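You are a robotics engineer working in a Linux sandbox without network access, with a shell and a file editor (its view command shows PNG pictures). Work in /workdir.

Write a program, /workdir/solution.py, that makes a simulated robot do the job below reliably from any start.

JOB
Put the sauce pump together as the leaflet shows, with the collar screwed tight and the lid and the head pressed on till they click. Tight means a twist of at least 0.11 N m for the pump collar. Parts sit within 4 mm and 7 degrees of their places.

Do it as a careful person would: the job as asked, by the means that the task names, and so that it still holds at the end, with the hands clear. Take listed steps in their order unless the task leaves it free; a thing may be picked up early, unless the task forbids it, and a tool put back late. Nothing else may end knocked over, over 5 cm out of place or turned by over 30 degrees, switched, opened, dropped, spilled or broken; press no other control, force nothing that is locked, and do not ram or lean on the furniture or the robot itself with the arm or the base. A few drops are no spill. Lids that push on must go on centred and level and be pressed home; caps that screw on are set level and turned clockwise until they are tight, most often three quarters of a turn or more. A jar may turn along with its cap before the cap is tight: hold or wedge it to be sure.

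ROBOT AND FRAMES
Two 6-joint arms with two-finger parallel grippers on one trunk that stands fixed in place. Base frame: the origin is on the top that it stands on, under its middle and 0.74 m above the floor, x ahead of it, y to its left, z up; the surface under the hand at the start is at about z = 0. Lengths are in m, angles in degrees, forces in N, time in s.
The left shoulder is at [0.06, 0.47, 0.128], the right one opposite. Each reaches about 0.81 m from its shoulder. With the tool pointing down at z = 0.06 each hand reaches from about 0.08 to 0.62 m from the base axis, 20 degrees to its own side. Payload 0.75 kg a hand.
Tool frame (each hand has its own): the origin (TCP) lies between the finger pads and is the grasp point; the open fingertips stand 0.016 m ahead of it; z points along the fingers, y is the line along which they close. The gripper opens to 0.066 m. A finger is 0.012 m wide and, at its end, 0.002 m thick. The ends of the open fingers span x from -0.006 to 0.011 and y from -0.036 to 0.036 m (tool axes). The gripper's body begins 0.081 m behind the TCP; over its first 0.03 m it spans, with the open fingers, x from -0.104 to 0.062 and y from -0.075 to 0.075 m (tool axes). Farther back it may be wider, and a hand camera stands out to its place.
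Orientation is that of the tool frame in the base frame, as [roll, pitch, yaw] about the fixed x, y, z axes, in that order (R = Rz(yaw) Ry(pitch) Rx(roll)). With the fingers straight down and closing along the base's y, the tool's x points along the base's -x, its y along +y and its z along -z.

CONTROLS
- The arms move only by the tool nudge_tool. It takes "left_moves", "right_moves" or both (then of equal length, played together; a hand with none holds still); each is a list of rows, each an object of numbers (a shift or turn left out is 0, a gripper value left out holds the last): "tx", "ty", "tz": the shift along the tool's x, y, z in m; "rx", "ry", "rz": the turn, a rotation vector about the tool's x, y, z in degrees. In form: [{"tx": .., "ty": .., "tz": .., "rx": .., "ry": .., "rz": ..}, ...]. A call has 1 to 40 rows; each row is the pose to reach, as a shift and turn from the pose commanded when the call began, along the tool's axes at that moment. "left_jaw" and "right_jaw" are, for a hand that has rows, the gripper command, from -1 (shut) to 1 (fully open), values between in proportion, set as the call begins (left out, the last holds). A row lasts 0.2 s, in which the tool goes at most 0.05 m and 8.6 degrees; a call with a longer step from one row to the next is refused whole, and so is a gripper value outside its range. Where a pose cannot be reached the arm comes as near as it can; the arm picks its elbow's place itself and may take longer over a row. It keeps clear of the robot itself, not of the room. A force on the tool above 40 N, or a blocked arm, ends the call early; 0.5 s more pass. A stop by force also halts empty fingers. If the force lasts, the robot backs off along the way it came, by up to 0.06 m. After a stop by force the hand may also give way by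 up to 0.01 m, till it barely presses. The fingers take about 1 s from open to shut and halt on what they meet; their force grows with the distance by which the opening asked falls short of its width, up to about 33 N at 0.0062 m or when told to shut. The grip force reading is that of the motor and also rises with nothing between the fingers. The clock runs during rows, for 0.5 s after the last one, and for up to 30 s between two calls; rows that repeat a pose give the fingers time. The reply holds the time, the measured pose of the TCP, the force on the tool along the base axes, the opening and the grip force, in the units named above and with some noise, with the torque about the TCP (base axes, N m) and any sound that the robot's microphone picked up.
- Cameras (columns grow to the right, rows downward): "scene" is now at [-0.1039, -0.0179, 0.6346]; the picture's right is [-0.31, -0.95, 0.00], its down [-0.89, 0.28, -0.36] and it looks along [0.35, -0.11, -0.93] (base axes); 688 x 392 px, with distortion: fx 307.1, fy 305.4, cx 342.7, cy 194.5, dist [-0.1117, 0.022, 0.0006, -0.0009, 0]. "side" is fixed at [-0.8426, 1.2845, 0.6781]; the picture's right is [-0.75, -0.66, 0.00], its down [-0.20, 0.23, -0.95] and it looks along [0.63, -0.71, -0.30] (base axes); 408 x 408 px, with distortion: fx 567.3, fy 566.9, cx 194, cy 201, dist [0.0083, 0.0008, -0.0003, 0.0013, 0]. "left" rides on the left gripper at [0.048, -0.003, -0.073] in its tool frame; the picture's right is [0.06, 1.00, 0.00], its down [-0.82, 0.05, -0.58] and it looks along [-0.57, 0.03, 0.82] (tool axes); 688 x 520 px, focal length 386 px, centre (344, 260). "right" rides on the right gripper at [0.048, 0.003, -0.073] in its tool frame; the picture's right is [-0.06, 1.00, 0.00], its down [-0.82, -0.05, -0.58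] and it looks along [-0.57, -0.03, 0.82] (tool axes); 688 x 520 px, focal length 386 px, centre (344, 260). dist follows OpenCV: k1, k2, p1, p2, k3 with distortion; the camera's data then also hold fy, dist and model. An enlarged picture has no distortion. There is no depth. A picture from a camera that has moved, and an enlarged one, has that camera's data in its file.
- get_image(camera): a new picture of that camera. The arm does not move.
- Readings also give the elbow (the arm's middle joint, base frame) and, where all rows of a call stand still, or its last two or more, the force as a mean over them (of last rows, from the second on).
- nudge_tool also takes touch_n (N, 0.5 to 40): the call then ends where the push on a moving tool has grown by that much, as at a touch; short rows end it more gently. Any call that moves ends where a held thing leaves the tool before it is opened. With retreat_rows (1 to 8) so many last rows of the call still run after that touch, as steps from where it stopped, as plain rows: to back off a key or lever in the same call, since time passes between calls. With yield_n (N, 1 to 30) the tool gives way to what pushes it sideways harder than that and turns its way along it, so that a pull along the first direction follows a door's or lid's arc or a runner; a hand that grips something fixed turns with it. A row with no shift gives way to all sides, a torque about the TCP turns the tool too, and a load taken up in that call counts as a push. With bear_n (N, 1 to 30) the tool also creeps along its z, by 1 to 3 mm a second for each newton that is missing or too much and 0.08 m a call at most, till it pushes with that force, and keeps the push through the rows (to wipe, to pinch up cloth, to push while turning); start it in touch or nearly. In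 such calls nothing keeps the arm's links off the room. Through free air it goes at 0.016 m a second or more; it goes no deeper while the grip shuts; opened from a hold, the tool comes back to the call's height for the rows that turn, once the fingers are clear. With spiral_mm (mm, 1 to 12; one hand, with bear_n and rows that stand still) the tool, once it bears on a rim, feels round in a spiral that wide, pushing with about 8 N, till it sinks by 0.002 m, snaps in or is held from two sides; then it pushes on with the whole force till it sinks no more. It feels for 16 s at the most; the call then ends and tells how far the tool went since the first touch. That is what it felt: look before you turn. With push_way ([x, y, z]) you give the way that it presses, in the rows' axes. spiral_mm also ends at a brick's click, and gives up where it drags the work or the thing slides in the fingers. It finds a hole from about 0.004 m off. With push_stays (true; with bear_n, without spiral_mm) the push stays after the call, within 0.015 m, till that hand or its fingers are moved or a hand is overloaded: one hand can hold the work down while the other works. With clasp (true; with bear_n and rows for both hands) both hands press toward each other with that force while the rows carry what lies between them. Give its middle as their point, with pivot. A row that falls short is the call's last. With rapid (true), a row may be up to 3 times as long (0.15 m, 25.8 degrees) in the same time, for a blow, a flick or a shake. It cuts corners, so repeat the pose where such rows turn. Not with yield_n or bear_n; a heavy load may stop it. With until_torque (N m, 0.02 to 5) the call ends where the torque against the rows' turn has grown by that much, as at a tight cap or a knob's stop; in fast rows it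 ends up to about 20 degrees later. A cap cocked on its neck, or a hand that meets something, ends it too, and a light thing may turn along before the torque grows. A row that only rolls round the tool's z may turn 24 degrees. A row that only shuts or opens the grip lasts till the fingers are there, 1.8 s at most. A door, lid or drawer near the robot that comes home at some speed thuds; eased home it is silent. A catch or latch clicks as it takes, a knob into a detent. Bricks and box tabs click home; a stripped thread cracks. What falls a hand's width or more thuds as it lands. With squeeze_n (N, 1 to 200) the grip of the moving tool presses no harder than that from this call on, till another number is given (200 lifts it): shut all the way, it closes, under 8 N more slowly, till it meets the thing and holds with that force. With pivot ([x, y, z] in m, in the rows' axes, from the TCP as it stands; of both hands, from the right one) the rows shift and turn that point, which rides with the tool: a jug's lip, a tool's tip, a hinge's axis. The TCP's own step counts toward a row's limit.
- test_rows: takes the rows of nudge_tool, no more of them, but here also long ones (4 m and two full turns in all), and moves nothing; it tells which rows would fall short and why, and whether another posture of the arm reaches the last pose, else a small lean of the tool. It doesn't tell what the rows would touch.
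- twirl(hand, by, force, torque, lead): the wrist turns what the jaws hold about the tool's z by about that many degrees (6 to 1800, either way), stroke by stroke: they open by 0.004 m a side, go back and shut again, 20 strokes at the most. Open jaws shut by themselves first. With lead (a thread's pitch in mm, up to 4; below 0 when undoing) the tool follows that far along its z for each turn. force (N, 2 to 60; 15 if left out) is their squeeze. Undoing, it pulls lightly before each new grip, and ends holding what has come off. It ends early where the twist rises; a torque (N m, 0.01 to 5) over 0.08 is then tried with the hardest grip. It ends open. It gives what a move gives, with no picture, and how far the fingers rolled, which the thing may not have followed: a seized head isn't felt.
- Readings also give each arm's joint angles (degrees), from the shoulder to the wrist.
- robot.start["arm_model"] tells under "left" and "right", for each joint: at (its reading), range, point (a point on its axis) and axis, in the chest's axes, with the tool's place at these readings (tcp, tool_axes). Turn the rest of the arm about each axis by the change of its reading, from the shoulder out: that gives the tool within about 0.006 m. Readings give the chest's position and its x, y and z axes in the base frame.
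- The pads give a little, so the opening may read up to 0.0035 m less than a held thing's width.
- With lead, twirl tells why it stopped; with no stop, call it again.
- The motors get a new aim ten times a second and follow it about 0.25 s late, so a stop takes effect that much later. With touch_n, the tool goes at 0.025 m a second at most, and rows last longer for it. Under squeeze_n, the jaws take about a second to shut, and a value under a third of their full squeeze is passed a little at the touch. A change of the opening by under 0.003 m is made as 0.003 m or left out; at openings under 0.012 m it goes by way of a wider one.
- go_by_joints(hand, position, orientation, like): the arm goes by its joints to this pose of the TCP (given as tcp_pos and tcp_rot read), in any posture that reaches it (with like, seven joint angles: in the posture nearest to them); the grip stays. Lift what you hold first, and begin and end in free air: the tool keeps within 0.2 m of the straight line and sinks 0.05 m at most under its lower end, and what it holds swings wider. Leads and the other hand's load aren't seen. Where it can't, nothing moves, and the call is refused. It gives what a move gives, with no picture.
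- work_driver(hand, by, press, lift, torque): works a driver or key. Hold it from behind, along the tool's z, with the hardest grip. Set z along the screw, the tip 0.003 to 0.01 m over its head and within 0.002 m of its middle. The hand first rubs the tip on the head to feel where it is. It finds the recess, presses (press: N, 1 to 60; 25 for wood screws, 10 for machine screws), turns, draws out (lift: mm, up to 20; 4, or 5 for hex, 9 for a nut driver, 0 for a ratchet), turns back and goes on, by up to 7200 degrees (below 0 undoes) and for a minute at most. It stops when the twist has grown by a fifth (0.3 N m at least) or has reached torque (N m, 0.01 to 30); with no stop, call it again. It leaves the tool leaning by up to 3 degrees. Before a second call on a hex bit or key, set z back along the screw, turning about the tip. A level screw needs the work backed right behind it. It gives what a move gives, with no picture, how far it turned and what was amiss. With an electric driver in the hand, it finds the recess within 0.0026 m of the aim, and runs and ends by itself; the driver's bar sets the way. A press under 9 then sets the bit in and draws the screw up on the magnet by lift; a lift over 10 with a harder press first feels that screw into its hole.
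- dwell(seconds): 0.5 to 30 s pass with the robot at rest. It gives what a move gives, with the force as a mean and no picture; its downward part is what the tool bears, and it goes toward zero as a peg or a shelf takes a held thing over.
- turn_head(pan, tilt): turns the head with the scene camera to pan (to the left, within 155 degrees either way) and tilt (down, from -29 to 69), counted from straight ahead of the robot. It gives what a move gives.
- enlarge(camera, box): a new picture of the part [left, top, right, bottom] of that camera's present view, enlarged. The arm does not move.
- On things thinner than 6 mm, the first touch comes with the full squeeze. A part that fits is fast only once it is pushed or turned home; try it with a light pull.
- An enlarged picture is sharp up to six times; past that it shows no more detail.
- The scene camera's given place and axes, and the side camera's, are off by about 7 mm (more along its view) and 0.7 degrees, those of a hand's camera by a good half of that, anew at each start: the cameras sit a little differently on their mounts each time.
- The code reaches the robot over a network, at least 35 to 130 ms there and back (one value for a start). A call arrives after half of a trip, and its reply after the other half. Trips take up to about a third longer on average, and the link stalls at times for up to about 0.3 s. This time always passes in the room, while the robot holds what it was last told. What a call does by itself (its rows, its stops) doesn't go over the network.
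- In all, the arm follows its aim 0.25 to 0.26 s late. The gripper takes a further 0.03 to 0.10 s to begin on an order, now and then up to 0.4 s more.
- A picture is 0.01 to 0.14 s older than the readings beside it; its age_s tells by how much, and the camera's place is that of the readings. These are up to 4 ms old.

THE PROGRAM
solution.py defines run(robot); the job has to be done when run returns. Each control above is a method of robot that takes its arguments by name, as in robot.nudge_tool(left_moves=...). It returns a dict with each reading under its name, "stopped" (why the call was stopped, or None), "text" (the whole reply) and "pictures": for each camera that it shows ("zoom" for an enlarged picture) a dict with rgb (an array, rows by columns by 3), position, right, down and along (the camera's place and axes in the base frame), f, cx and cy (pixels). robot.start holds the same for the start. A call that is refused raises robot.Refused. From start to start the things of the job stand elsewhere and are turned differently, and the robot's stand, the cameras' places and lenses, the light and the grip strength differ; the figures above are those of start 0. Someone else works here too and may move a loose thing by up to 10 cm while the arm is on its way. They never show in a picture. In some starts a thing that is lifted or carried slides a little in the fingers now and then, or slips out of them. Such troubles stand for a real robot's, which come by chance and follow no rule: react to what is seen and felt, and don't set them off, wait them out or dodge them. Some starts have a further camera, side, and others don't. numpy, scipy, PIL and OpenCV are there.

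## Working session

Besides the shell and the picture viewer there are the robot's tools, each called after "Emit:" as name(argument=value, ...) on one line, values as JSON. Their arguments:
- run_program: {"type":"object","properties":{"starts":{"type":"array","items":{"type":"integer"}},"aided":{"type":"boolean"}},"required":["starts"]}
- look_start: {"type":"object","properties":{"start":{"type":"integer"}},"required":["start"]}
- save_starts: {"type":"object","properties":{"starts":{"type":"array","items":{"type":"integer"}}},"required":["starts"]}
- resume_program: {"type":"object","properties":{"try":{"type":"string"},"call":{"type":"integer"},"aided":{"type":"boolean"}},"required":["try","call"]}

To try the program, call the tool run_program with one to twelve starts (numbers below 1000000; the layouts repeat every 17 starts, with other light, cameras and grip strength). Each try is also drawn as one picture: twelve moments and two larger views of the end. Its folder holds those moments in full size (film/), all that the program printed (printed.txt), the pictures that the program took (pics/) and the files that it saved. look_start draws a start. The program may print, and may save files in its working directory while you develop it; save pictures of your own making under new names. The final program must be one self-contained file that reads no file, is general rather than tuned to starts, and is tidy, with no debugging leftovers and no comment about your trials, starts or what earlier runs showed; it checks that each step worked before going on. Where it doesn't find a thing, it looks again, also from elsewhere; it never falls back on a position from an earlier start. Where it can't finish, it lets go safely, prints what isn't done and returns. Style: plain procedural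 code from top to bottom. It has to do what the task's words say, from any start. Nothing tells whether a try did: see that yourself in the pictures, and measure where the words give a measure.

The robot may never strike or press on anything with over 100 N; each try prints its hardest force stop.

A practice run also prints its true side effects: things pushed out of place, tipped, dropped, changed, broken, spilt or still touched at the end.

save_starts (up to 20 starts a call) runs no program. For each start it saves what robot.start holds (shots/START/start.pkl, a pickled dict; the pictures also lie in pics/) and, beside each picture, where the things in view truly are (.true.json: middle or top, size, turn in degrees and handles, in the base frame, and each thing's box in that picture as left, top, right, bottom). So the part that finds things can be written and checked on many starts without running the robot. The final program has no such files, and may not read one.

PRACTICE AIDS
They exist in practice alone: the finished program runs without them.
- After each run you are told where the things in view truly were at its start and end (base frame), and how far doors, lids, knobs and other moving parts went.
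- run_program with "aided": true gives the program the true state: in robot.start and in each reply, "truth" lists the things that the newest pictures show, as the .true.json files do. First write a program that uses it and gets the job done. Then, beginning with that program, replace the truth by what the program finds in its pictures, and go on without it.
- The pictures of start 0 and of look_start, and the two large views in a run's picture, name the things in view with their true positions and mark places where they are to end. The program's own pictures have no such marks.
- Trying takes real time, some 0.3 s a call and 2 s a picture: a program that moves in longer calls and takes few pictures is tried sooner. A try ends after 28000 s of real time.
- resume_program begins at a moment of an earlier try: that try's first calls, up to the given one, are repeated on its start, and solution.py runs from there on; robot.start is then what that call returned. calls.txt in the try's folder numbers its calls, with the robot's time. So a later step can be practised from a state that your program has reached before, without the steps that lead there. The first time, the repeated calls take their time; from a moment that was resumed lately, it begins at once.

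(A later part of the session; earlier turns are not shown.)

```bash
cd /workdir && ls && ls src dev && wc -l src/*.py && cat build.py && cat src/00_head.py src/10_geometry.py src/20_arm.py
```

```text
build.py
dev
keep
pics
runs
shots
solution.py
src
start0
tmp
dev:
ba.py
base0.py
data.py
dbg.py
err.py
err2.py
fing.py
fric.py
sol.py
spr.py
t1.py
t2.py
t3.py
t4.py
t5.py
t6.py
t7.py
t8.py
t9.py
tools.py
vis0.py
x1.py
x2.py
x3.py

src:
00_head.py
10_geometry.py
20_arm.py
30_vision.py
40_find.py
50_motion.py
55_paths.py
60_look.py
70_grasp.py
80_steps.py
90_run.py
   23 src/00_head.py
  220 src/10_geometry.py
   81 src/20_arm.py
  254 src/30_vision.py
  163 src/40_find.py
  162 src/50_motion.py
   84 src/55_paths.py
  124 src/60_look.py
  117 src/70_grasp.py
  140 src/80_steps.py
   14 src/90_run.py
 1382 total
import glob,sys
s=''.join(open(f).read() for f in sorted(glob.glob('/workdir/src/[0-9]*.py'))).rstrip()+'\n'
open('/workdir/dev/sol.py','w').write(s)
for a in sys.argv[1:]:
    if a!='final': s+='\n\n'+open(f'/workdir/dev/{a}.py').read()
if len(sys.argv)>1: open('/workdir/solution.py','w').write(s)
"""Puts the sauce pump together: lid, barrel, ball, spring, plunger, collar, head.

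Every thing has a shape model whose edges are fitted to the pictures. The fitted poses give the grasps,
the obstacles for the arms and the corrections with which a held part is lined up with its place.
Lengths are in metres and angles in radians, except in tables marked mm or degrees.
"""
import cv2
import numpy as np
from numpy.linalg import inv, norm
from scipy.sparse.csgraph import dijkstra
from scipy.spatial.distance import cdist
from scipy.spatial.transform import Rotation

MM = 0.001
DEG = np.pi / 180
UP = np.array([0.0, 0.0, 1.0])
RNG = np.random.default_rng(0)


class Setback(Exception):
    """A step did not work out and has to be begun again."""


# ---------------------------------------------------------------- poses

FRAMES = {}  # name -> (name of the parent or None, pose in the parent)


def pose(place=(0, 0, 0), axes=np.eye(3)):
    place, axes = np.asarray(place, float), np.asarray(axes, float)
    T = np.zeros(np.broadcast_shapes(place.shape[:-1], axes.shape[:-2]) + (4, 4))
    T[..., :3, :3], T[..., :3, 3], T[..., 3, 3] = axes, place, 1
    return T


def spin(axis, angle):
    """Rotations about the x (0), y (1) or z (2) axis."""
    R = np.zeros(np.shape(angle) + (3, 3))
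    i, j = (axis + 1) % 3, (axis + 2) % 3
    R[..., axis, axis] = 1
    R[..., i, i] = R[..., j, j] = np.cos(angle)
    R[..., j, i], R[..., i, j] = np.sin(angle), -np.sin(angle)
    return R


def apply(T, points):
    points = np.asarray(points, float)
    return points @ np.swapaxes(T[..., :3, :3], -1, -2) + (T[..., None, :3, 3] if points.ndim > 1 else T[..., :3, 3])


def unit(v):
    return v / (norm(v, axis=-1, keepdims=True) + 1e-12)


def shifted(T, twist):
    return pose(T[:3, 3] + twist[:3], Rotation.from_rotvec(twist[3:]).as_matrix() @ T[:3, :3])


def twist_between(A, B):
    return np.r_[B[:3, 3] - A[:3, 3], Rotation.from_matrix(B[:3, :3] @ A[:3, :3].T).as_rotvec()]


def lean(T):
    return np.arccos(np.clip(T[2, 2], -1, 1))


def grid(*axes):
    return [a.ravel() for a in np.meshgrid(*axes, indexing='ij')]


def world(name):
    return np.eye(4) if name is None else world(FRAMES[name][0]) @ FRAMES[name][1]


def put(name, T, parent=None):
    FRAMES[name] = parent, inv(world(parent)) @ T


def ancestry(name):
    return [] if name is None else [name] + ancestry(FRAMES[name][0])


# ---------------------------------------------------------------- shapes

def turned(*profile, at=(0, 0, 0)):
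    """A solid of revolution from its outline in (radius, height), in mm."""
    return np.array(at) * MM, np.array(profile) * MM


def cup(outer, inner, height, at):
    return turned((0, 0), (outer, 0), (outer, height), (inner, height), (inner, 0.5), (0, 0.5), at=at)


def peg(radius, height, at):
    return turned((0, 0), (radius, 0), (radius, height - 1), (radius - 1, height), (0, height), at=at)


SOLIDS = {
    'pot': [turned((0, 0), (62.1, 0), (62.1, 12), (48, 18), (48, 118), (45, 118), (45, 18.6), (0, 18.6))],
    'lid': [turned((15, 14), (49, 14), (49, 0), (52.5, 0), (52.5, 18.4), (20, 18.4), (20, 40), (17, 40), (15, 38),
                   (15, 14))],
    'barrel': [turned((0, 0), (12, 0), (14.5, 2.6), (14.5, 115.7), (19.5, 115.7), (19.5, 118.6), (14.5, 118.6),
                      (14.5, 130), (12, 130), (11, 128), (11, 12), (0, 12))],
    'ball': [turned(*[(6.5 * np.sin(a), -6.5 * np.cos(a)) for a in np.linspace(0, np.pi, 7)])],
    'spring': [turned((0, 0), (10.2, 0), (10.2, 75), (0, 75))],
    'plunger': [turned((0, 0), (8.8, 0), (10.7, 1.9), (10.7, 20.1), (8.8, 22), (6, 22), (6, 98.6), (4.6, 100),
                       (0, 100))],
    'collar': [turned((6.75, 32), (20.5, 32), (20.5, 0), (24.8, 0), (24.8, 34), (22.8, 36), (6.75, 36), (6.75, 32))],
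    'head': [turned((0, 14), (6.5, 14), (6.5, 0), (10.8, 0), (10.8, 15.8), (19, 15.8), (19, 28), (15, 31), (0, 31))],
    'works board': [cup(19.5, 15.5, 25, (60, 40, 8)), peg(7, 25, (60, -40, 8)), cup(8.5, 5.5, 2, (-50, 40, 8)),
                    cup(15.7, 12.2, 18, (-50, -40, 8))],
    'cap board': [peg(5.3, 10, (-45, -42, 8))],
    'pole': [turned((0, -20), (57, -20), (57, 25), (28, 60), (24, 520), (0, 520))],
    'left base': [turned((0, 0), (112, 0), (112, 25), (75, 40), (75, 150), (0, 150))],
    'right base': [turned((0, 0), (112, 0), (112, 25), (75, 40), (75, 150), (0, 150))],
}
BOXES = {  # lowest and highest corner
    'works board': np.array([(-110, -80, 0), (110, 80, 8)]) * MM,
    'cap board': np.array([(-125, -80, 0), (125, 80, 8)]) * MM,
    'leaflet': np.array([(0, -210, 0), (2, 210, 297)]) * MM,
}
BOARDS = ('works board', 'cap board')
FIXED = ('pole', 'left base', 'right base')
SHAPES = list({**SOLIDS, **BOXES})
SPOUT = np.c_[np.interp(np.arange(11), [0, 8, 10], [21, 57.6, 63.9]), np.zeros(11),
              np.interp(np.arange(11), [0, 8, 10], [21.9, 20.9, 9])] * MM
SPOUT_RADIUS = 4.4 * MM
COIL = np.linspace(-5.5, 5.5, 11 * 14)
HELIX = np.c_[9.45 * np.cos(2 * np.pi * COIL), 9.45 * np.sin(2 * np.pi * COIL),
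              np.interp(COIL, [-5.5, -4.5, 4.5, 5.5], [1.1, 2.6, 72.4, 73.9])] * MM


def skin(name):
    """Points that cover the outside of a thing."""
    if name in BOXES:
        return np.c_[tuple(grid(*[np.linspace(a, b, 2 + int((b - a) / 0.04)) for a, b in BOXES[name].T]))]
    points = [SPOUT] if name == 'head' else []
    at, profile = SOLIDS[name][0]
    for a, b in zip(profile, profile[1:]):
        for r, z in np.linspace(a, b, 2 + int(norm(b - a) / 0.02)) if b[1] > a[1] else ():
            angle = np.linspace(0, 2 * np.pi, 6 + int(r / 0.004), endpoint=False)
            points.append(np.c_[r * np.cos(angle), r * np.sin(angle), np.full(len(angle), z)])
    return np.vstack(points)


SKIN = {name: skin(name) for name in SHAPES}
MIDDLE = {name: (SKIN[name].min(0) + SKIN[name].max(0)) / 2 for name in SHAPES}
SIZE = {name: norm(SKIN[name] - MIDDLE[name], axis=1).max() for name in SHAPES}


def present(skip=()):
    return [name for name in SHAPES if name in FRAMES and name not in skip]


def family(name):
    """The things that a frame carries, with itself if it is a thing."""
    return [other for other in present() if name in ancestry(other)]


def solid_distance(profile, P):
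    """Signed distance of points from a solid of revolution."""
    a, d = profile[:-1], np.diff(profile, axis=0)
    r, z = np.hypot(P[:, :1], P[:, 1:2]) - a[:, 0], P[:, 2:] - a[:, 1]
    t = np.clip((r * d[:, 0] + z * d[:, 1]) / (d * d).sum(1), 0, 1)
    crossed = ((z >= 0) != (z >= d[:, 1])) & (r < z * d[:, 0] / (d[:, 1] + 1e-12))
    return np.hypot(r - t * d[:, 0], z - t * d[:, 1]).min(1) * (1 - 2 * (crossed.sum(1) % 2))


def thing_distance(name, P):
    """Signed distance of points from a thing, both in its own frame; the slab of a board is left out."""
    distance = np.full(len(P), 1.0)
    for at, profile in SOLIDS.get(name, ()):
        distance = np.minimum(distance, solid_distance(profile, P - at))
    if name == 'head':
        distance = np.minimum(distance, cdist(P, SPOUT).min(1) - SPOUT_RADIUS)
    return box_distance(BOXES[name], P) if name == 'leaflet' else distance


def box_distance(box, P):
    out = np.maximum(box[0] - P, P - box[1])
    return norm(out.clip(0), axis=-1) + out.max(-1).clip(None, 0)


def floor_distance(P):
    """Distance of points from the table and the boards on it."""
    distance = P[..., 2]
    for name in set(BOARDS) & set(FRAMES):
        distance = np.minimum(distance, box_distance(BOXES[name], apply(inv(world(name)), P)))
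    return distance


def solid_hides(profile, P, eye):
    (r0, z0), (r1, z1) = profile[:-1].T, profile[1:].T
    flat, d = np.abs(z1 - z0) < 1e-6, eye - P
    with np.errstate(all='ignore'):
        t = (z0 - P[:, 2:]) / d[:, 2:]
        r = np.hypot(P[:, :1] + t * d[:, :1], P[:, 1:2] + t * d[:, 1:2])
        hit = flat & (t > 1e-4) & (t < 1) & ((r - r0) * (r - r1) < 0)
        slope = (r1 - r0) / (z1 - z0)
        m, n = r0 + slope * (P[:, 2:] - z0), slope * d[:, 2:]
        a, b, c = ((u[:, :2] * v[:, :2]).sum(1, keepdims=True) - w for u, v, w in
                   ((d, d, n * n), (P, d, m * n), (P, P, m * m)))
        for sign in (1, -1):
            t = (sign * np.sqrt(b * b - a * c) - b) / a
            z = P[:, 2:] + t * d[:, 2:]
            hit |= ~flat & (t > 1e-4) & (t < 1) & ((z - z0) * (z - z1) < 0)
    return hit.any(1)


def box_hides(box, P, eye):
    t = (box[:, None] - P) / (eye - P + 1e-12)
    return t.min(0).max(1).clip(0) < t.max(0).min(1).clip(None, 1)


def line_distance(centres, P, eye):
    """Distance of each centre (last axis) from the lines between the points and the eye."""
    d, c = P - eye, centres - eye
    length2, dot = (d * d).sum(-1)[..., None], d @ np.swapaxes(c, -1, -2)
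    t = np.clip(dot / length2, 0, 1)
    return np.sqrt(np.abs((c * c).sum(-1)[..., None, :] - 2 * t * dot + t * t * length2))


def hidden(P, eye, skip=()):
    """Which points a thing or an arm hides from the eye."""
    out = np.zeros(len(P), bool)
    for name in present(skip):
        T = world(name)
        near = ~out & (line_distance(apply(T, MIDDLE[name][None]), P, eye)[:, 0] < SIZE[name] + 0.005)
        if near.any():
            local, source = apply(inv(T), P[near]), apply(inv(T), eye)
            hits = [solid_hides(profile, local - at, source - at) for at, profile in SOLIDS.get(name, ())]
            if name in BOXES:
                hits.append(box_hides(BOXES[name], local, source))
            if name == 'head':
                hits.append((line_distance(SPOUT, local, source) < SPOUT_RADIUS).any(1))
            out[near] = np.any(hits, 0)
    for hand in set(ARMS) - set(skip):
        centres, radii = arm_spheres(hand, ARMS[hand]['q'], ARMS[hand]['width'], world(hand))
        radii = np.where(norm(centres - eye, axis=1) < radii + 0.012, 0, radii + 0.0015)
        out[~out] = (line_distance(centres, P[~out], eye) < radii).any(1)
    return out


# ---------------------------------------------------------------- arm model

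SIDE = {'left': 1, 'right': -1}
OTHER = {'left': 'right', 'right': 'left'}
LOWEST = np.array([-150, -60, 22, -168, 20, -168]) * DEG
HIGHEST = np.array([150, 66, 165, 168, 122, 168]) * DEG
FULL_WIDTH = 0.066
ARMS = {}  # hand -> joints, opening, and what is known of the errors of its readings


def finger_spheres():
    rows = []
    for z, radius, count in ((13.5, 2.3, 3), (9.5, 2.3, 3), (5, 2.7, 3), (0, 3.2, 3), (-5.5, 3.7, 3), (-12, 4.5, 3),
                             (-19, 5.4, 3), (-27, 6.5, 3), (-36, 8.5, 3), (-48, 12, 3), (-66, 17, 2)):
        back = min(15.7 - z, 70)
        rows += [(x, radius, z, radius) for x in np.linspace(radius - 1.5 - 0.22 * back, 9.5 + 0.25 * back - radius, count)]
    return np.array(rows) * MM


FINGER = finger_spheres()
PALM = np.array([(x, y, -91, 22) for x in (-12, 12) for y in (-58, -29, 0, 29, 58)] +
                [(-80, 0, -116, 32), (-45, 0, -115, 20), (51, 0, -76, 15), (0, 0, -125, 36), (0, 0, -162, 36)]) * MM
FINGER_COUNT = 2 * len(FINGER)


def shoulder_of(hand):
    return [0.06, 0.47 * SIDE[hand], 0.128] + ARMS[hand]['errors'][6:9]


def links(hand, q):
    """The bend of the upper arm, the elbow, the wrist and the pose of the tool."""
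    upper = spin(2, q[..., 0]) @ spin(1, q[..., 1])
    lower = upper @ spin(1, q[..., 2])
    axes = lower @ spin(2, q[..., 3]) @ spin(1, q[..., 4]) @ spin(2, q[..., 5])
    bend = shoulder_of(hand) + 0.3 * upper[..., 2]
    elbow = bend + 0.06 * upper[..., 0]
    wrist = elbow + 0.3 * lower[..., 2]
    return bend, elbow, wrist, pose(wrist + 0.2 * axes[..., 2], axes)


def forward(hand, q):
    return links(hand, np.asarray(q))[3]


def inverse(hand, T):
    """The joints for poses of the tool, with the elbow up and the wrist unflipped; NaN out of reach."""
    d = T[..., :3, 3] - 0.2 * T[..., :3, 2] - shoulder_of(hand)
    span, upper = norm(d, axis=-1), np.hypot(0.06, 0.3)
    waist, slope = np.arctan2(d[..., 1], d[..., 0]), np.arccos(d[..., 2] / span)
    with np.errstate(invalid='ignore'):
        shoulder = slope - np.arccos((upper ** 2 + span ** 2 - 0.09) / (2 * upper * span)) - np.arctan2(0.06, 0.3)
        forearm = slope + np.arccos((0.09 + span ** 2 - upper ** 2) / (0.6 * span))
    M = np.swapaxes(spin(2, waist) @ spin(1, forearm), -1, -2) @ T[..., :3, :3]
    return np.stack([waist, shoulder, forearm - shoulder, np.arctan2(M[..., 1, 2], M[..., 0, 2]),
                     np.arccos(M[..., 2, 2].clip(-1, 1)), np.arctan2(M[..., 2, 1], -M[..., 2, 0])], -1)


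def jacobian(hand, q):
    T = forward(hand, q)
    return np.array([twist_between(T, forward(hand, q + 1e-6 * e)) for e in np.eye(6)]).T / 1e-6


def joint_margin(q):
    return np.nan_to_num(np.minimum(q - LOWEST, HIGHEST - q), nan=-1).min(-1)


def hand_spheres(width):
    finger = FINGER + [0, width / 2, 0, 0]
    return np.vstack([finger, finger * [1, -1, 1, 1], PALM])


def arm_spheres(hand, q, width, tool=None):
    """Centres and radii of spheres that fill the fingers, the palm and the links, in that order."""
    bend, elbow, wrist, T = links(hand, q)
    own = hand_spheres(width)
    forearm = [elbow + t * (wrist - elbow) for t in np.linspace(0, 1, 7)]
    upper = [bend + t * (shoulder_of(hand) - bend) for t in (0, 0.2, 0.4)]
    centres = np.concatenate([apply(T if tool is None else tool, own[:, :3]), np.stack(forearm + upper, -2)], -2)
    return centres, np.r_[own[:, 3], np.full(7, 0.045), np.full(3, 0.03)]
```

```bash
cd /workdir && cat src/30_vision.py src/40_find.py
```

```text
# ---------------------------------------------------------------- fitting shapes to pictures

FINGER_LINES = np.array([[(9.28, 33, 15.6), (-0.8, 33, 15.68)], [(-0.8, 33, 15.68), (-10.2, 33, -40)],
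                         [(9.28, 33, 15.6), (19.16, 33, -25)], [(9.28, 34.3, 15.6), (19.5, 44.84, -25)]]) * MM


def solid_edges(at, profile, eye, step):
    eye, steps = eye - at, np.diff(profile, axis=0)
    normals = unit(steps[:, ::-1] * [1, -1])
    rows = []
    for i, (r, z) in enumerate(profile[:-1]):
        if r > 0:
            angle = np.linspace(0, 2 * np.pi, max(8, int(2 * np.pi * r / step)), endpoint=False)
            n = unit(normals[i] + normals[i - 1])
            rows.append(np.broadcast_arrays(angle, r, 0, z, 0, 1, 0, n[0], 0, n[1]))
        n, count = normals[i], int(norm(steps[i] * [1, norm(eye[:2]) / norm(eye)]) / step)
        cosine = (n @ profile[i] - n[1] * eye[2]) / (n[0] * norm(eye[:2]) + 1e-9)
        if n[0] > 0.2 and abs(cosine) < 1 and count:
            t = (np.arange(count) + 0.5) / count
            for sign in (1, -1):
                angle = np.arctan2(eye[1], eye[0]) + sign * np.arccos(cosine)
                rows.append(np.broadcast_arrays(angle, r + t * steps[i, 0], 0, z + t * steps[i, 1],
                                                steps[i, 0], 0, steps[i, 1], n[0], 0, n[1]))
    rows = np.hstack(rows).T
    out = rows[:, 1:].reshape(-1, 3, 3) @ spin(2, -rows[:, 0])
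    out[:, 0] += at
    return out


def wire_edges(line, radius, eye):
    middle, along = (line[1:] + line[:-1]) / 2, np.diff(line, axis=0)
    side = unit(np.cross(along, eye - middle))
    return np.vstack([np.stack([middle + s * radius * side, along, 3 * s * side], 1) for s in (1, -1)])


def line_edges(lines, middle, step):
    rows = []
    for a, b in lines:
        points = np.linspace(a, b, int(norm(b - a) / step) + 2)[1:-1]
        rows.append(np.stack(np.broadcast_arrays(points, b - a, np.sign((a + b) / 2 - middle)), 1))
    return np.vstack(rows)


def ball_edges(sight):
    """The silhouette of the shiny ball and, while it lies on the table, the horizon that it mirrors."""
    angle = np.linspace(0, 2 * np.pi, 40, endpoint=False)
    level = np.c_[np.cos(angle), np.sin(angle), 0 * angle]
    across = unit(np.cross(sight, (0.3, 0.5, 0.1)))
    curves = [level[:, :2] @ [across, np.cross(sight, across)]]
    if FRAMES['ball'][0] is None:
        curves.append(unit(level + sight))
    return np.vstack([np.stack([6.5 * MM * n, np.roll(n, 1, 0) - np.roll(n, -1, 0), n], 1) for n in curves])


def edges(name, eye, step):
    """Place, direction and outward normal of points on the creases and the silhouette of a thing."""
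    if name in SIDE:
        return line_edges(np.vstack([FINGER_LINES, FINGER_LINES * [1, -1, 1]]), 0, step)
    if name == 'spring':
        return wire_edges(HELIX, 0.7 * MM, eye)
    if name == 'ball':
        return ball_edges(unit(eye))
    rows = [solid_edges(at, profile, eye, step) for at, profile in SOLIDS.get(name, ())]
    if name == 'head':
        rows.append(wire_edges(np.linspace(SPOUT[:-1], SPOUT[1:], 3, False, axis=1).reshape(-1, 3), SPOUT_RADIUS, eye))
    if name in BOXES:
        corners = np.c_[tuple(grid(*BOXES[name].T))]
        lines = [(corners[i], corners[i | bit]) for i in range(8) for bit in (1, 2, 4) if not i & bit]
        rows.append(line_edges(lines, BOXES[name].mean(0), 2 * step))
    return np.vstack(rows)


def make_view(rgb, f, centre, camera):
    smooth = cv2.GaussianBlur(16 * np.sqrt(rgb.astype(np.float32) + 6), (0, 0), 1.0)
    gx, gy = (cv2.Sobel(smooth, cv2.CV_32F, dx, 1 - dx, ksize=1, scale=0.5) for dx in (1, 0))
    xx, xy, yy = (cv2.transform(a * b, np.ones((1, 3))) for a, b in ((gx, gx), (gx, gy), (gy, gy)))
    power = xx + yy
    floor = 14 * max(1.0, float(np.median(power[::4, ::4])))
    way = (cv2.phase(xx - yy, 2 * xy) * (24 / np.pi)).astype(np.uint8) % 48
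    return dict(rgb=rgb, f=f, centre=np.array(centre) - 0.5, camera=camera, smooth=smooth, way=way,
                strength=power / (power + floor), size=np.array(rgb.shape[1::-1]))


def view_of(picture, camera):
    return make_view(picture['rgb'], picture['f'], (picture['cx'], picture['cy']), camera)


def project(view, P):
    local = apply(inv(world(view['camera'])), P)
    return view['f'] * local[..., :2] / local[..., 2:].clip(0.01) + view['centre']


def unproject(view, pixels, height):
    """Where the rays through the pixels come down to a height."""
    T = world(view['camera'])
    rays = np.c_[(pixels - view['centre']) / view['f'], np.ones(len(pixels))] @ T[:3, :3].T
    return T[:3, 3] + rays * (height - T[2, 3]) / rays[:, 2:].clip(None, -0.02)


def outline(view, name, spacing=6, alone=False):
    """The edge points of a thing that should show in the view: places, pixels and pixel normals."""
    T, eye = world(name), world(view['camera'])[:3, 3]
    source = apply(inv(T), eye)
    rows = edges(name, source, max(spacing * norm(source) / view['f'], 0.001)) @ T[:3, :3].T
    P = rows[:, 0] + T[:3, 3]
    pixels = project(view, P)
    shown = np.all((pixels > 3) & (pixels < view['size'] - 4), 1)
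    if name not in SIDE:
        skip = (set(FRAMES) - {name} if alone else set()) | {'spring', 'ball'}
        shown[shown] = ~hidden((P + 0.0003 * rows[:, 2])[shown], eye, skip)
    along = unit(project(view, P + 1e-4 * unit(rows[:, 1])) - pixels)
    return P[shown], pixels[shown], along[shown, ::-1] * [1, -1]


def sensitivity(view, name, P, free):
    """How the pixels of points on a thing move when the free frames move by their doubt."""
    T = world(view['camera'])
    local = apply(inv(T), P)
    A = view['f'] / local[:, 2:, None] * (T[:3, :2].T - local[:, :2, None] / local[:, 2:, None] * T[:3, 2])
    blocks = []
    for frame, doubt in free.items():
        sign = (frame in ancestry(name)) - (frame in ancestry(view['camera']))
        blocks.append(sign * np.dstack([A, np.cross((P - world(frame)[:3, 3])[:, None], A)]) @ doubt)
    return np.dstack(blocks)


def window(image, corner, size, shrink):
    """A part of an image, shrunk, with zeros where it passes the border."""
    part = cv2.warpAffine(image, np.c_[np.eye(2), -corner], [int(s * shrink) for s in size], flags=cv2.INTER_NEAREST)
    return cv2.resize(part, [int(s) for s in size], interpolation=cv2.INTER_AREA) if shrink > 1 else part


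def edge_maps(view, corner, size, shrink):
    """For each of twelve directions, how much edge runs across it in a window of the view."""
    way, strength = (window(view[key], corner, size * shrink, 1) for key in ('way', 'strength'))
    gain = np.cos((np.arange(256) + 0.5) * np.pi / 48 - np.arange(12)[:, None] * np.pi / 12) ** 24 - 0.12
    return [cv2.resize(cv2.LUT(way, g) * strength, [int(s) for s in size], interpolation=cv2.INTER_AREA)
            for g in gain.astype(np.float32)]


def soften(maps, blur):
    return np.sqrt(np.stack([cv2.GaussianBlur(m, (0, 0), blur) for m in maps]).clip(0) + 0.005)


def direction_of(normals):
    return np.round(np.arctan2(normals[:, 1], normals[:, 0]) * 12 / np.pi).astype(int) % 12


def search(view, pixels, normals, J):
    """The step, in units of doubt, that lays the points best on edges; found from coarse to fine."""
    pick = RNG.permutation(len(pixels))[:200]
    pixels, ways, J = pixels[pick], direction_of(normals[pick]), J[pick].reshape(-1, J.shape[2])
    _, spread, basis = np.linalg.svd(J / np.sqrt(len(pick)), full_matrices=False)
    if spread[0] < 2:
        return np.zeros(J.shape[1])
    spread, basis = spread[spread > 0.5], basis[spread > 0.5]
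    corner = (pixels.min(0) - 4 * spread[0] - 8).clip(-8).astype(int)
    size = (np.minimum(pixels.max(0) + 4 * spread[0], view['size']) + 8 - corner).astype(int) // 2
    maps, moves = edge_maps(view, corner, size, 2), (basis @ J.T).astype(np.float32)
    blur = max(1.6, spread[0] / 10)
    steps = RNG.normal(size=(3000, len(spread))) * 1.3 * (spread > blur)
    steps[0] = 0
    while True:
        soft = soften(maps, blur / 2)
        at = (pixels - corner + 0.5).astype(np.float32) + (steps.astype(np.float32) @ moves).reshape(len(steps), -1, 2)
        column, row = (at / 2).astype(np.int32).clip(0, size - 1).transpose(2, 0, 1)
        score = soft[ways, row, column].mean(1)
        best = steps[np.argsort(0.004 * (steps ** 2).sum(1) - score / score.max())[:30]]
        if blur < 1.5:
            return best[0] @ basis
        jitter = RNG.normal(size=(900, len(spread))) * np.minimum(0.8 * blur / spread, 0.5)
        jitter[::30] = 0
        steps, blur = np.repeat(best, 30, 0) + jitter, 0.65 * blur


def edge_offsets(view, pixels, normals, reach):
    """Offsets of the edges met along each point's normal, and how much each is to be believed."""
    s = np.arange(-reach - 1, reach + 1.25, 0.5)
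    strips = []
    for side in (-2, 0, 2):
        at = pixels[:, None] + side * normals[:, None, ::-1] * [1, -1] + s[:, None] * normals[:, None]
        strips.append(cv2.remap(view['smooth'], at.astype(np.float32), None, cv2.INTER_LINEAR, None, cv2.BORDER_REPLICATE))
    mean = sum(strips) / 3
    slope = norm(mean[:, 2:] - mean[:, :-2], axis=2)
    askew = norm(strips[0] - strips[2], axis=2)[:, 2:-2] / 4
    left, middle, right = slope[:, :-2], slope[:, 1:-1], slope[:, 2:]
    offset = s[2:-2] + 0.25 * np.clip((left - right) / np.minimum(left - 2 * middle + right, -1e-6), -1, 1)
    peak = (middle >= left) & (middle > right) & (middle > 1.2)
    return offset, peak * middle ** 2 / (middle ** 2 + 12 + 6 * askew ** 2)


def model(view, names, free):
    rows = [(name, *outline(view, name)) for name in names]
    return (np.vstack([row[2] for row in rows]), np.vstack([row[3] for row in rows]),
            np.vstack([sensitivity(view, name, P, free) for name, P, _, _ in rows]))


def refine(models, tolerance, pull, information):
    """One round of robust least squares on (view, pixels, normals, sensitivity); gives step, information, matches."""
    found = [edge_offsets(view, pixels, normals, int(3 * tolerance + 1)) for view, pixels, normals, _ in models]
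    offset, belief = (np.vstack(column) for column in zip(*found))
    J = np.vstack([np.einsum('ij,ijk->ik', normals, J) for _, _, normals, J in models])
    step = np.zeros(J.shape[1])
    for _ in range(6):
        weight = belief * np.exp(-0.5 * ((offset - (J @ step)[:, None]) / tolerance) ** 2)
        weight /= (weight.sum(1, keepdims=True) + 0.15) * (2 * tolerance) ** 2
        total = information + J.T @ (J * weight.sum(1, keepdims=True))
        step = np.linalg.solve(total, J.T @ (weight * offset).sum(1) + pull)
    match = (belief * np.exp(-0.5 * ((offset - (J @ step)[:, None]) / 1.2) ** 2)).max(1)
    return step, total, [part.mean() for part in np.split(match, np.cumsum([len(m[1]) for m in models])[:-1])]


def fit(views, groups, doubts):
    """Moves frames till the groups of things lie on their edges in all views.

    doubts gives for each frame that may move how far off it may be, as (mm, degrees) along and about its
    parent's axes. The result tells for each view and group what share of its edges was found, NaN if it is out of sight.
    """
    free = {name: np.kron(np.eye(2), world(FRAMES[name][0])[:3, :3]) * np.r_[np.ones(3) * mm * MM, np.ones(3) * deg * DEG]
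            for name, (mm, deg) in sorted(doubts.items(), key=lambda item: len(ancestry(item[0])))}
    start = {name: FRAMES[name] for name in free}

    def move_to(x):
        for name, step in zip(free, x.reshape(-1, 6)):
            FRAMES[name] = start[name]
            put(name, shifted(world(name), free[name] @ step), start[name][0])
        return x

    x, information = np.zeros(6 * len(free)), np.eye(6 * len(free))
    quality, pairs = np.full((len(views), len(groups)), np.nan), []
    for i, j in np.ndindex(quality.shape):
        pixels, normals, J = model(views[i], groups[j], free)
        if len(pixels) < 15:
            continue
        before, root, total = x, np.linalg.cholesky(inv(information)), information
        x, quality[i, j] = move_to(x + root @ search(views[i], pixels, normals, J @ root)), 0
        for tolerance in (2.5, 1.4):
            found = views[i], *model(views[i], groups[j], free)
            if len(found[1]):
                step, total, (quality[i, j],) = refine([found], tolerance, information @ (before - x), information)
                x = move_to(x + step)
        if quality[i, j] > 0.2:
            information, pairs = total, pairs + [(i, j)]
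        else:
            x = move_to(before)
    for tolerance in (1.1, 0.7):
        models = {(i, j): (views[i], *model(views[i], groups[j], free)) for i, j in pairs}
        models = {pair: found for pair, found in models.items() if len(found[1])}
        if models:
            step, _, quality[tuple(zip(*models))] = refine(list(models.values()), tolerance, -x, np.eye(len(x)))
            x = move_to(x + step)
    return quality


# ---------------------------------------------------------------- finding things

COLOUR = {'leaflet': 'white', 'works board': 'grey', 'cap board': 'grey', 'pot': 'white', 'lid': 'black',
          'collar': 'brown', 'head': 'brown', 'barrel': 'white', 'plunger': 'red or white', 'spring': 'glint', 'ball': 'sparkle'}
FLAT = ('leaflet', *BOARDS, 'pot')
WALL = 0.61


def back_wall():
    return world('leaflet')[0, 3] + 0.19 if 'leaflet' in FRAMES else 0.6


def ramp(value, zero, one):
    return np.clip((value - zero) / (one - zero), 0, 1)


def colour_maps(view):
    """How well each pixel suits each colour, judged against the wood of the table around it."""
    if 'colours' not in view:
        red, green, blue = cv2.split(np.log(cv2.GaussianBlur(view['rgb'], (0, 0), 1.0).astype(np.float32) + 8))
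        warm, yellow = red - green, green - blue
        wood = (warm > 0.1) & (yellow > 0.2) & (green > np.log(50))
        wood[0, 0] = True
        warm, yellow = warm - np.median(warm[wood]), yellow - np.median(yellow[wood])
        wood = (wood & (np.abs(warm) < 0.09) & (np.abs(yellow) < 0.12)).astype(np.float32)
        total, weight = (cv2.GaussianBlur(cv2.resize(m, (64, 48), interpolation=cv2.INTER_AREA), (0, 0), 3)
                         for m in (green * wood, wood))
        light = green - cv2.resize((total + 1e-3 * total.mean()) / (weight + 1e-3 * weight.mean() + 1e-12), view['size'])
        plain = ramp(warm + yellow, -0.2, -0.4) * view['rgb'].any(2)
        corners = np.sqrt(cv2.cornerMinEigenVal(cv2.cvtColor(view['smooth'], cv2.COLOR_RGB2GRAY), 5).clip(0))
        table, patches = np.zeros_like(wood), cv2.findNonZero(cv2.erode(wood, np.ones((7, 7))))
        if patches is not None:
            cv2.fillConvexPoly(table, cv2.convexHull(patches), 1)
        white = plain * ramp(light, -0.15, 0.15)
        view['colours'] = {
            'white': white, 'red or white': np.maximum(white, ramp(warm, 0.35, 0.6)),
            'black': plain * ramp(light, -0.6, -0.9), 'grey': plain * ramp(light, 0.15, -0.05) * ramp(light, -1.0, -0.7),
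            'brown': ramp(warm, 0.02, 0.12) * ramp(warm, 0.6, 0.4) * ramp(light, -0.2, -0.45),
            'glint': ramp(corners, 2, 6), 'sparkle': ramp(corners, 3, 8), 'table': table}
    return view['colours']


def resting_axes(name):
    """The ways in which a thing can lie or stand."""
    yaw, flip = spin(2, np.arange(0, 360, 12) * DEG), spin(1, np.array([0, np.pi]))
    side = yaw @ spin(1, np.pi / 2)
    return {'leaflet': spin(2, np.arange(-16, 17, 4) * DEG) @ spin(1, 30 * DEG),
            'works board': spin(2, np.arange(0, 360, 5) * DEG), 'cap board': spin(2, np.arange(0, 360, 5) * DEG),
            'pot': flip[:1], 'ball': flip[:1], 'lid': flip, 'spring': [flip[0], *side[:15]],
            'collar': [*flip, *side[::2], *yaw[::5] @ spin(1, 14 * DEG)],
            'barrel': [flip[0], *side, *yaw[::2] @ spin(1, 70 * DEG)], 'plunger': [flip[0], *side],
            'head': [*yaw, *yaw @ flip[1], *side @ spin(2, 78 * DEG), *side @ spin(2, -78 * DEG)]}[name]


def rest_on_ray(view, name, axes, pixel):
    """The pose of a thing that rests on the table or a board with its middle seen at the pixel."""
    points = (SKIN[name] - MIDDLE[name]) @ axes.T
    height = 0.008 * (name == 'leaflet') - points[:, 2].min()
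    place = unproject(view, pixel[None], height + 0.008)[0]
    if name in FLAT or floor_distance(place * [1, 1, 0] + 0.009 * UP) > 0.002:
        place = unproject(view, pixel[None], height)[0]
    return pose(place - axes @ MIDDLE[name], axes)


def open_ground(view, name):
    """Where the view shows table that no known thing covers, on a coarse grid of pixels."""
    pixels = np.c_[tuple(grid(*[np.arange(2, n, 5) for n in view['size']]))]
    P = unproject(view, pixels, 0.0095)
    far = 1.5 if name == 'leaflet' else back_wall() - 0.02
    free = (np.abs(P[:, 1]) < np.where(P[:, 0] < 0.1, 0.36, WALL - 0.03)) & (P[:, 0] > -0.2) & (P[:, 0] < far)
    free[free] = ~hidden(P[free], world(view['camera'])[:3, 3], () if name == 'ball' else BOARDS)
    if name in FLAT:
        free &= floor_distance(P) > 0.005
    free = cv2.erode(free.reshape(len(np.unique(pixels[:, 0])), -1).T.astype(np.float32), np.ones((3, 3)))
    free = cv2.resize(free, view['size'], interpolation=cv2.INTER_NEAREST)
    return free * colour_maps(view)['table'] if view['camera'] == 'scene camera' and name != 'leaflet' else free


def colour_peaks(view, name, colour, count):
    """The pixels around which there is most of the colour, and the size of the thing there in pixels."""
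    T = world(view['camera'])
    blur = SIZE[name] * view['f'] / T[2, 3] / 2.5
    shrink = max(1, int(blur / 2))
    amount = cv2.GaussianBlur(window(colour, np.zeros(2), view['size'] // shrink, shrink), (0, 0), blur / shrink)
    rows, columns = np.nonzero((amount == cv2.dilate(amount, np.ones((9, 9)))) & (amount > max(0.03, 0.2 * amount.max())))
    pixels = (np.c_[columns, rows][np.argsort(-amount[rows, columns])[:count]] + 0.5) * shrink
    return zip(pixels, SIZE[name] * view['f'] / (apply(inv(T), unproject(view, pixels, 0.02))[:, 2]))


def guesses(view, name, colour):
    """Scored poses from sliding the outline, in every resting way, about each peak of the colour."""
    found = []
    for peak, radius in colour_peaks(view, name, colour, 6):
        shrink, reach = max(2, int(radius / 16)), 16
        half = int(1.6 * radius / shrink) + reach + 2
        corner, size = (peak - half * shrink).astype(int), np.array([2 * half] * 2)
        maps = np.concatenate([soften(edge_maps(view, corner, size, shrink), 0.8), [window(colour, corner, size, shrink)]])
        slides = np.lib.stride_tricks.sliding_window_view(maps, (2 * reach + 1,) * 2, (1, 2))

        def mean_over(planes, pixels):
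            column, row = (((pixels - corner) / shrink).astype(int) - reach).clip(0, slides.shape[1] - 1).T
            return slides[planes, row, column].mean(0)

        for axes in resting_axes(name):
            put(name, rest_on_ray(view, name, axes, peak))
            _, pixels, normals = outline(view, name, radius / 10, alone=True)
            if len(pixels) > 10:
                inside = project(view, apply(world(name), MIDDLE[name] + 0.8 * (SKIN[name] - MIDDLE[name])))
                score = 2 * mean_over(direction_of(normals), pixels) + mean_over(12, inside)
                offset = (np.array(np.unravel_index(score.argmax(), score.shape))[::-1] - reach) * shrink
                found.append((score.max(), rest_on_ray(view, name, axes, peak + offset)))
    return [T for _, T in sorted(found, key=lambda guess: -guess[0])]


def likeness(view, name, quality, colour):
    """The share of edges found, marked down where the colour is wrong or much of the thing is hidden."""
    shown = len(outline(view, name)[0]) / (len(outline(view, name, alone=True)[0]) + 1)
    column, row = project(view, apply(world(name), MIDDLE[name] + 0.7 * (SKIN[name] - MIDDLE[name]))).astype(int).clip(
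        0, view['size'] - 1).T
    return np.nan_to_num(quality) * ramp(shown, 0, 0.7) * ramp(colour[row, column].mean(), -0.1, 0.3)


def lower_to_floor(view, name):
    """Slides a thing along its line of sight till it rests on the table or, if it is small, on a board."""
    T = world(name)
    ray = unit(apply(T, MIDDLE[name]) - world(view['camera'])[:3, 3])
    for _ in range(3):
        P = apply(T, SKIN[name])
        T = pose(ray * (P[:, 2] - 0.008 * (name == 'leaflet') if name in FLAT else floor_distance(P)).min()) @ T
    put(name, T)


def best_fit(view, name, poses, doubt, colour):
    """Fits a thing from each of the poses and keeps the best; gives its likeness."""
    results = [(0, pose())]
    for T in poses:
        put(name, T)
        quality = fit([view], [family(name)], {name: doubt})[0, 0]
        results.append((likeness(view, name, quality, colour), world(name)))
    score, T = max(results, key=lambda result: result[0])
    put(name, T)
    return score


def find(view, name):
    """Searches the whole view for a thing. It stays among the frames, with what it carries, if it is found."""
    carried = {other: FRAMES.pop(other) for other in family(name)[1:]}
    FRAMES.pop(name, None)
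    colour = colour_maps(view)[COLOUR[name]] * open_ground(view, name)
    poses = guesses(view, name, colour)[:6]
    FRAMES.update(carried)
    score = best_fit(view, name, poses, ((6, 6, 6), (0, 0, 2.5)) if name in FLAT else (3, 0 if name == 'ball' else 6), colour)
    if name == 'spring' and score:
        score = best_fit(view, name, world(name) @ pose(axes=spin(2, np.arange(8) * np.pi / 4)), (2, 4), colour)
    lower_to_floor(view, name)
    if name not in FLAT and score:
        score = best_fit(view, name, [world(name)], ((1, 1, 0.3), 0 if name == 'ball' else 3), colour)
    if score < 0.25:
        for other in family(name):
            del FRAMES[other]
    return score
```

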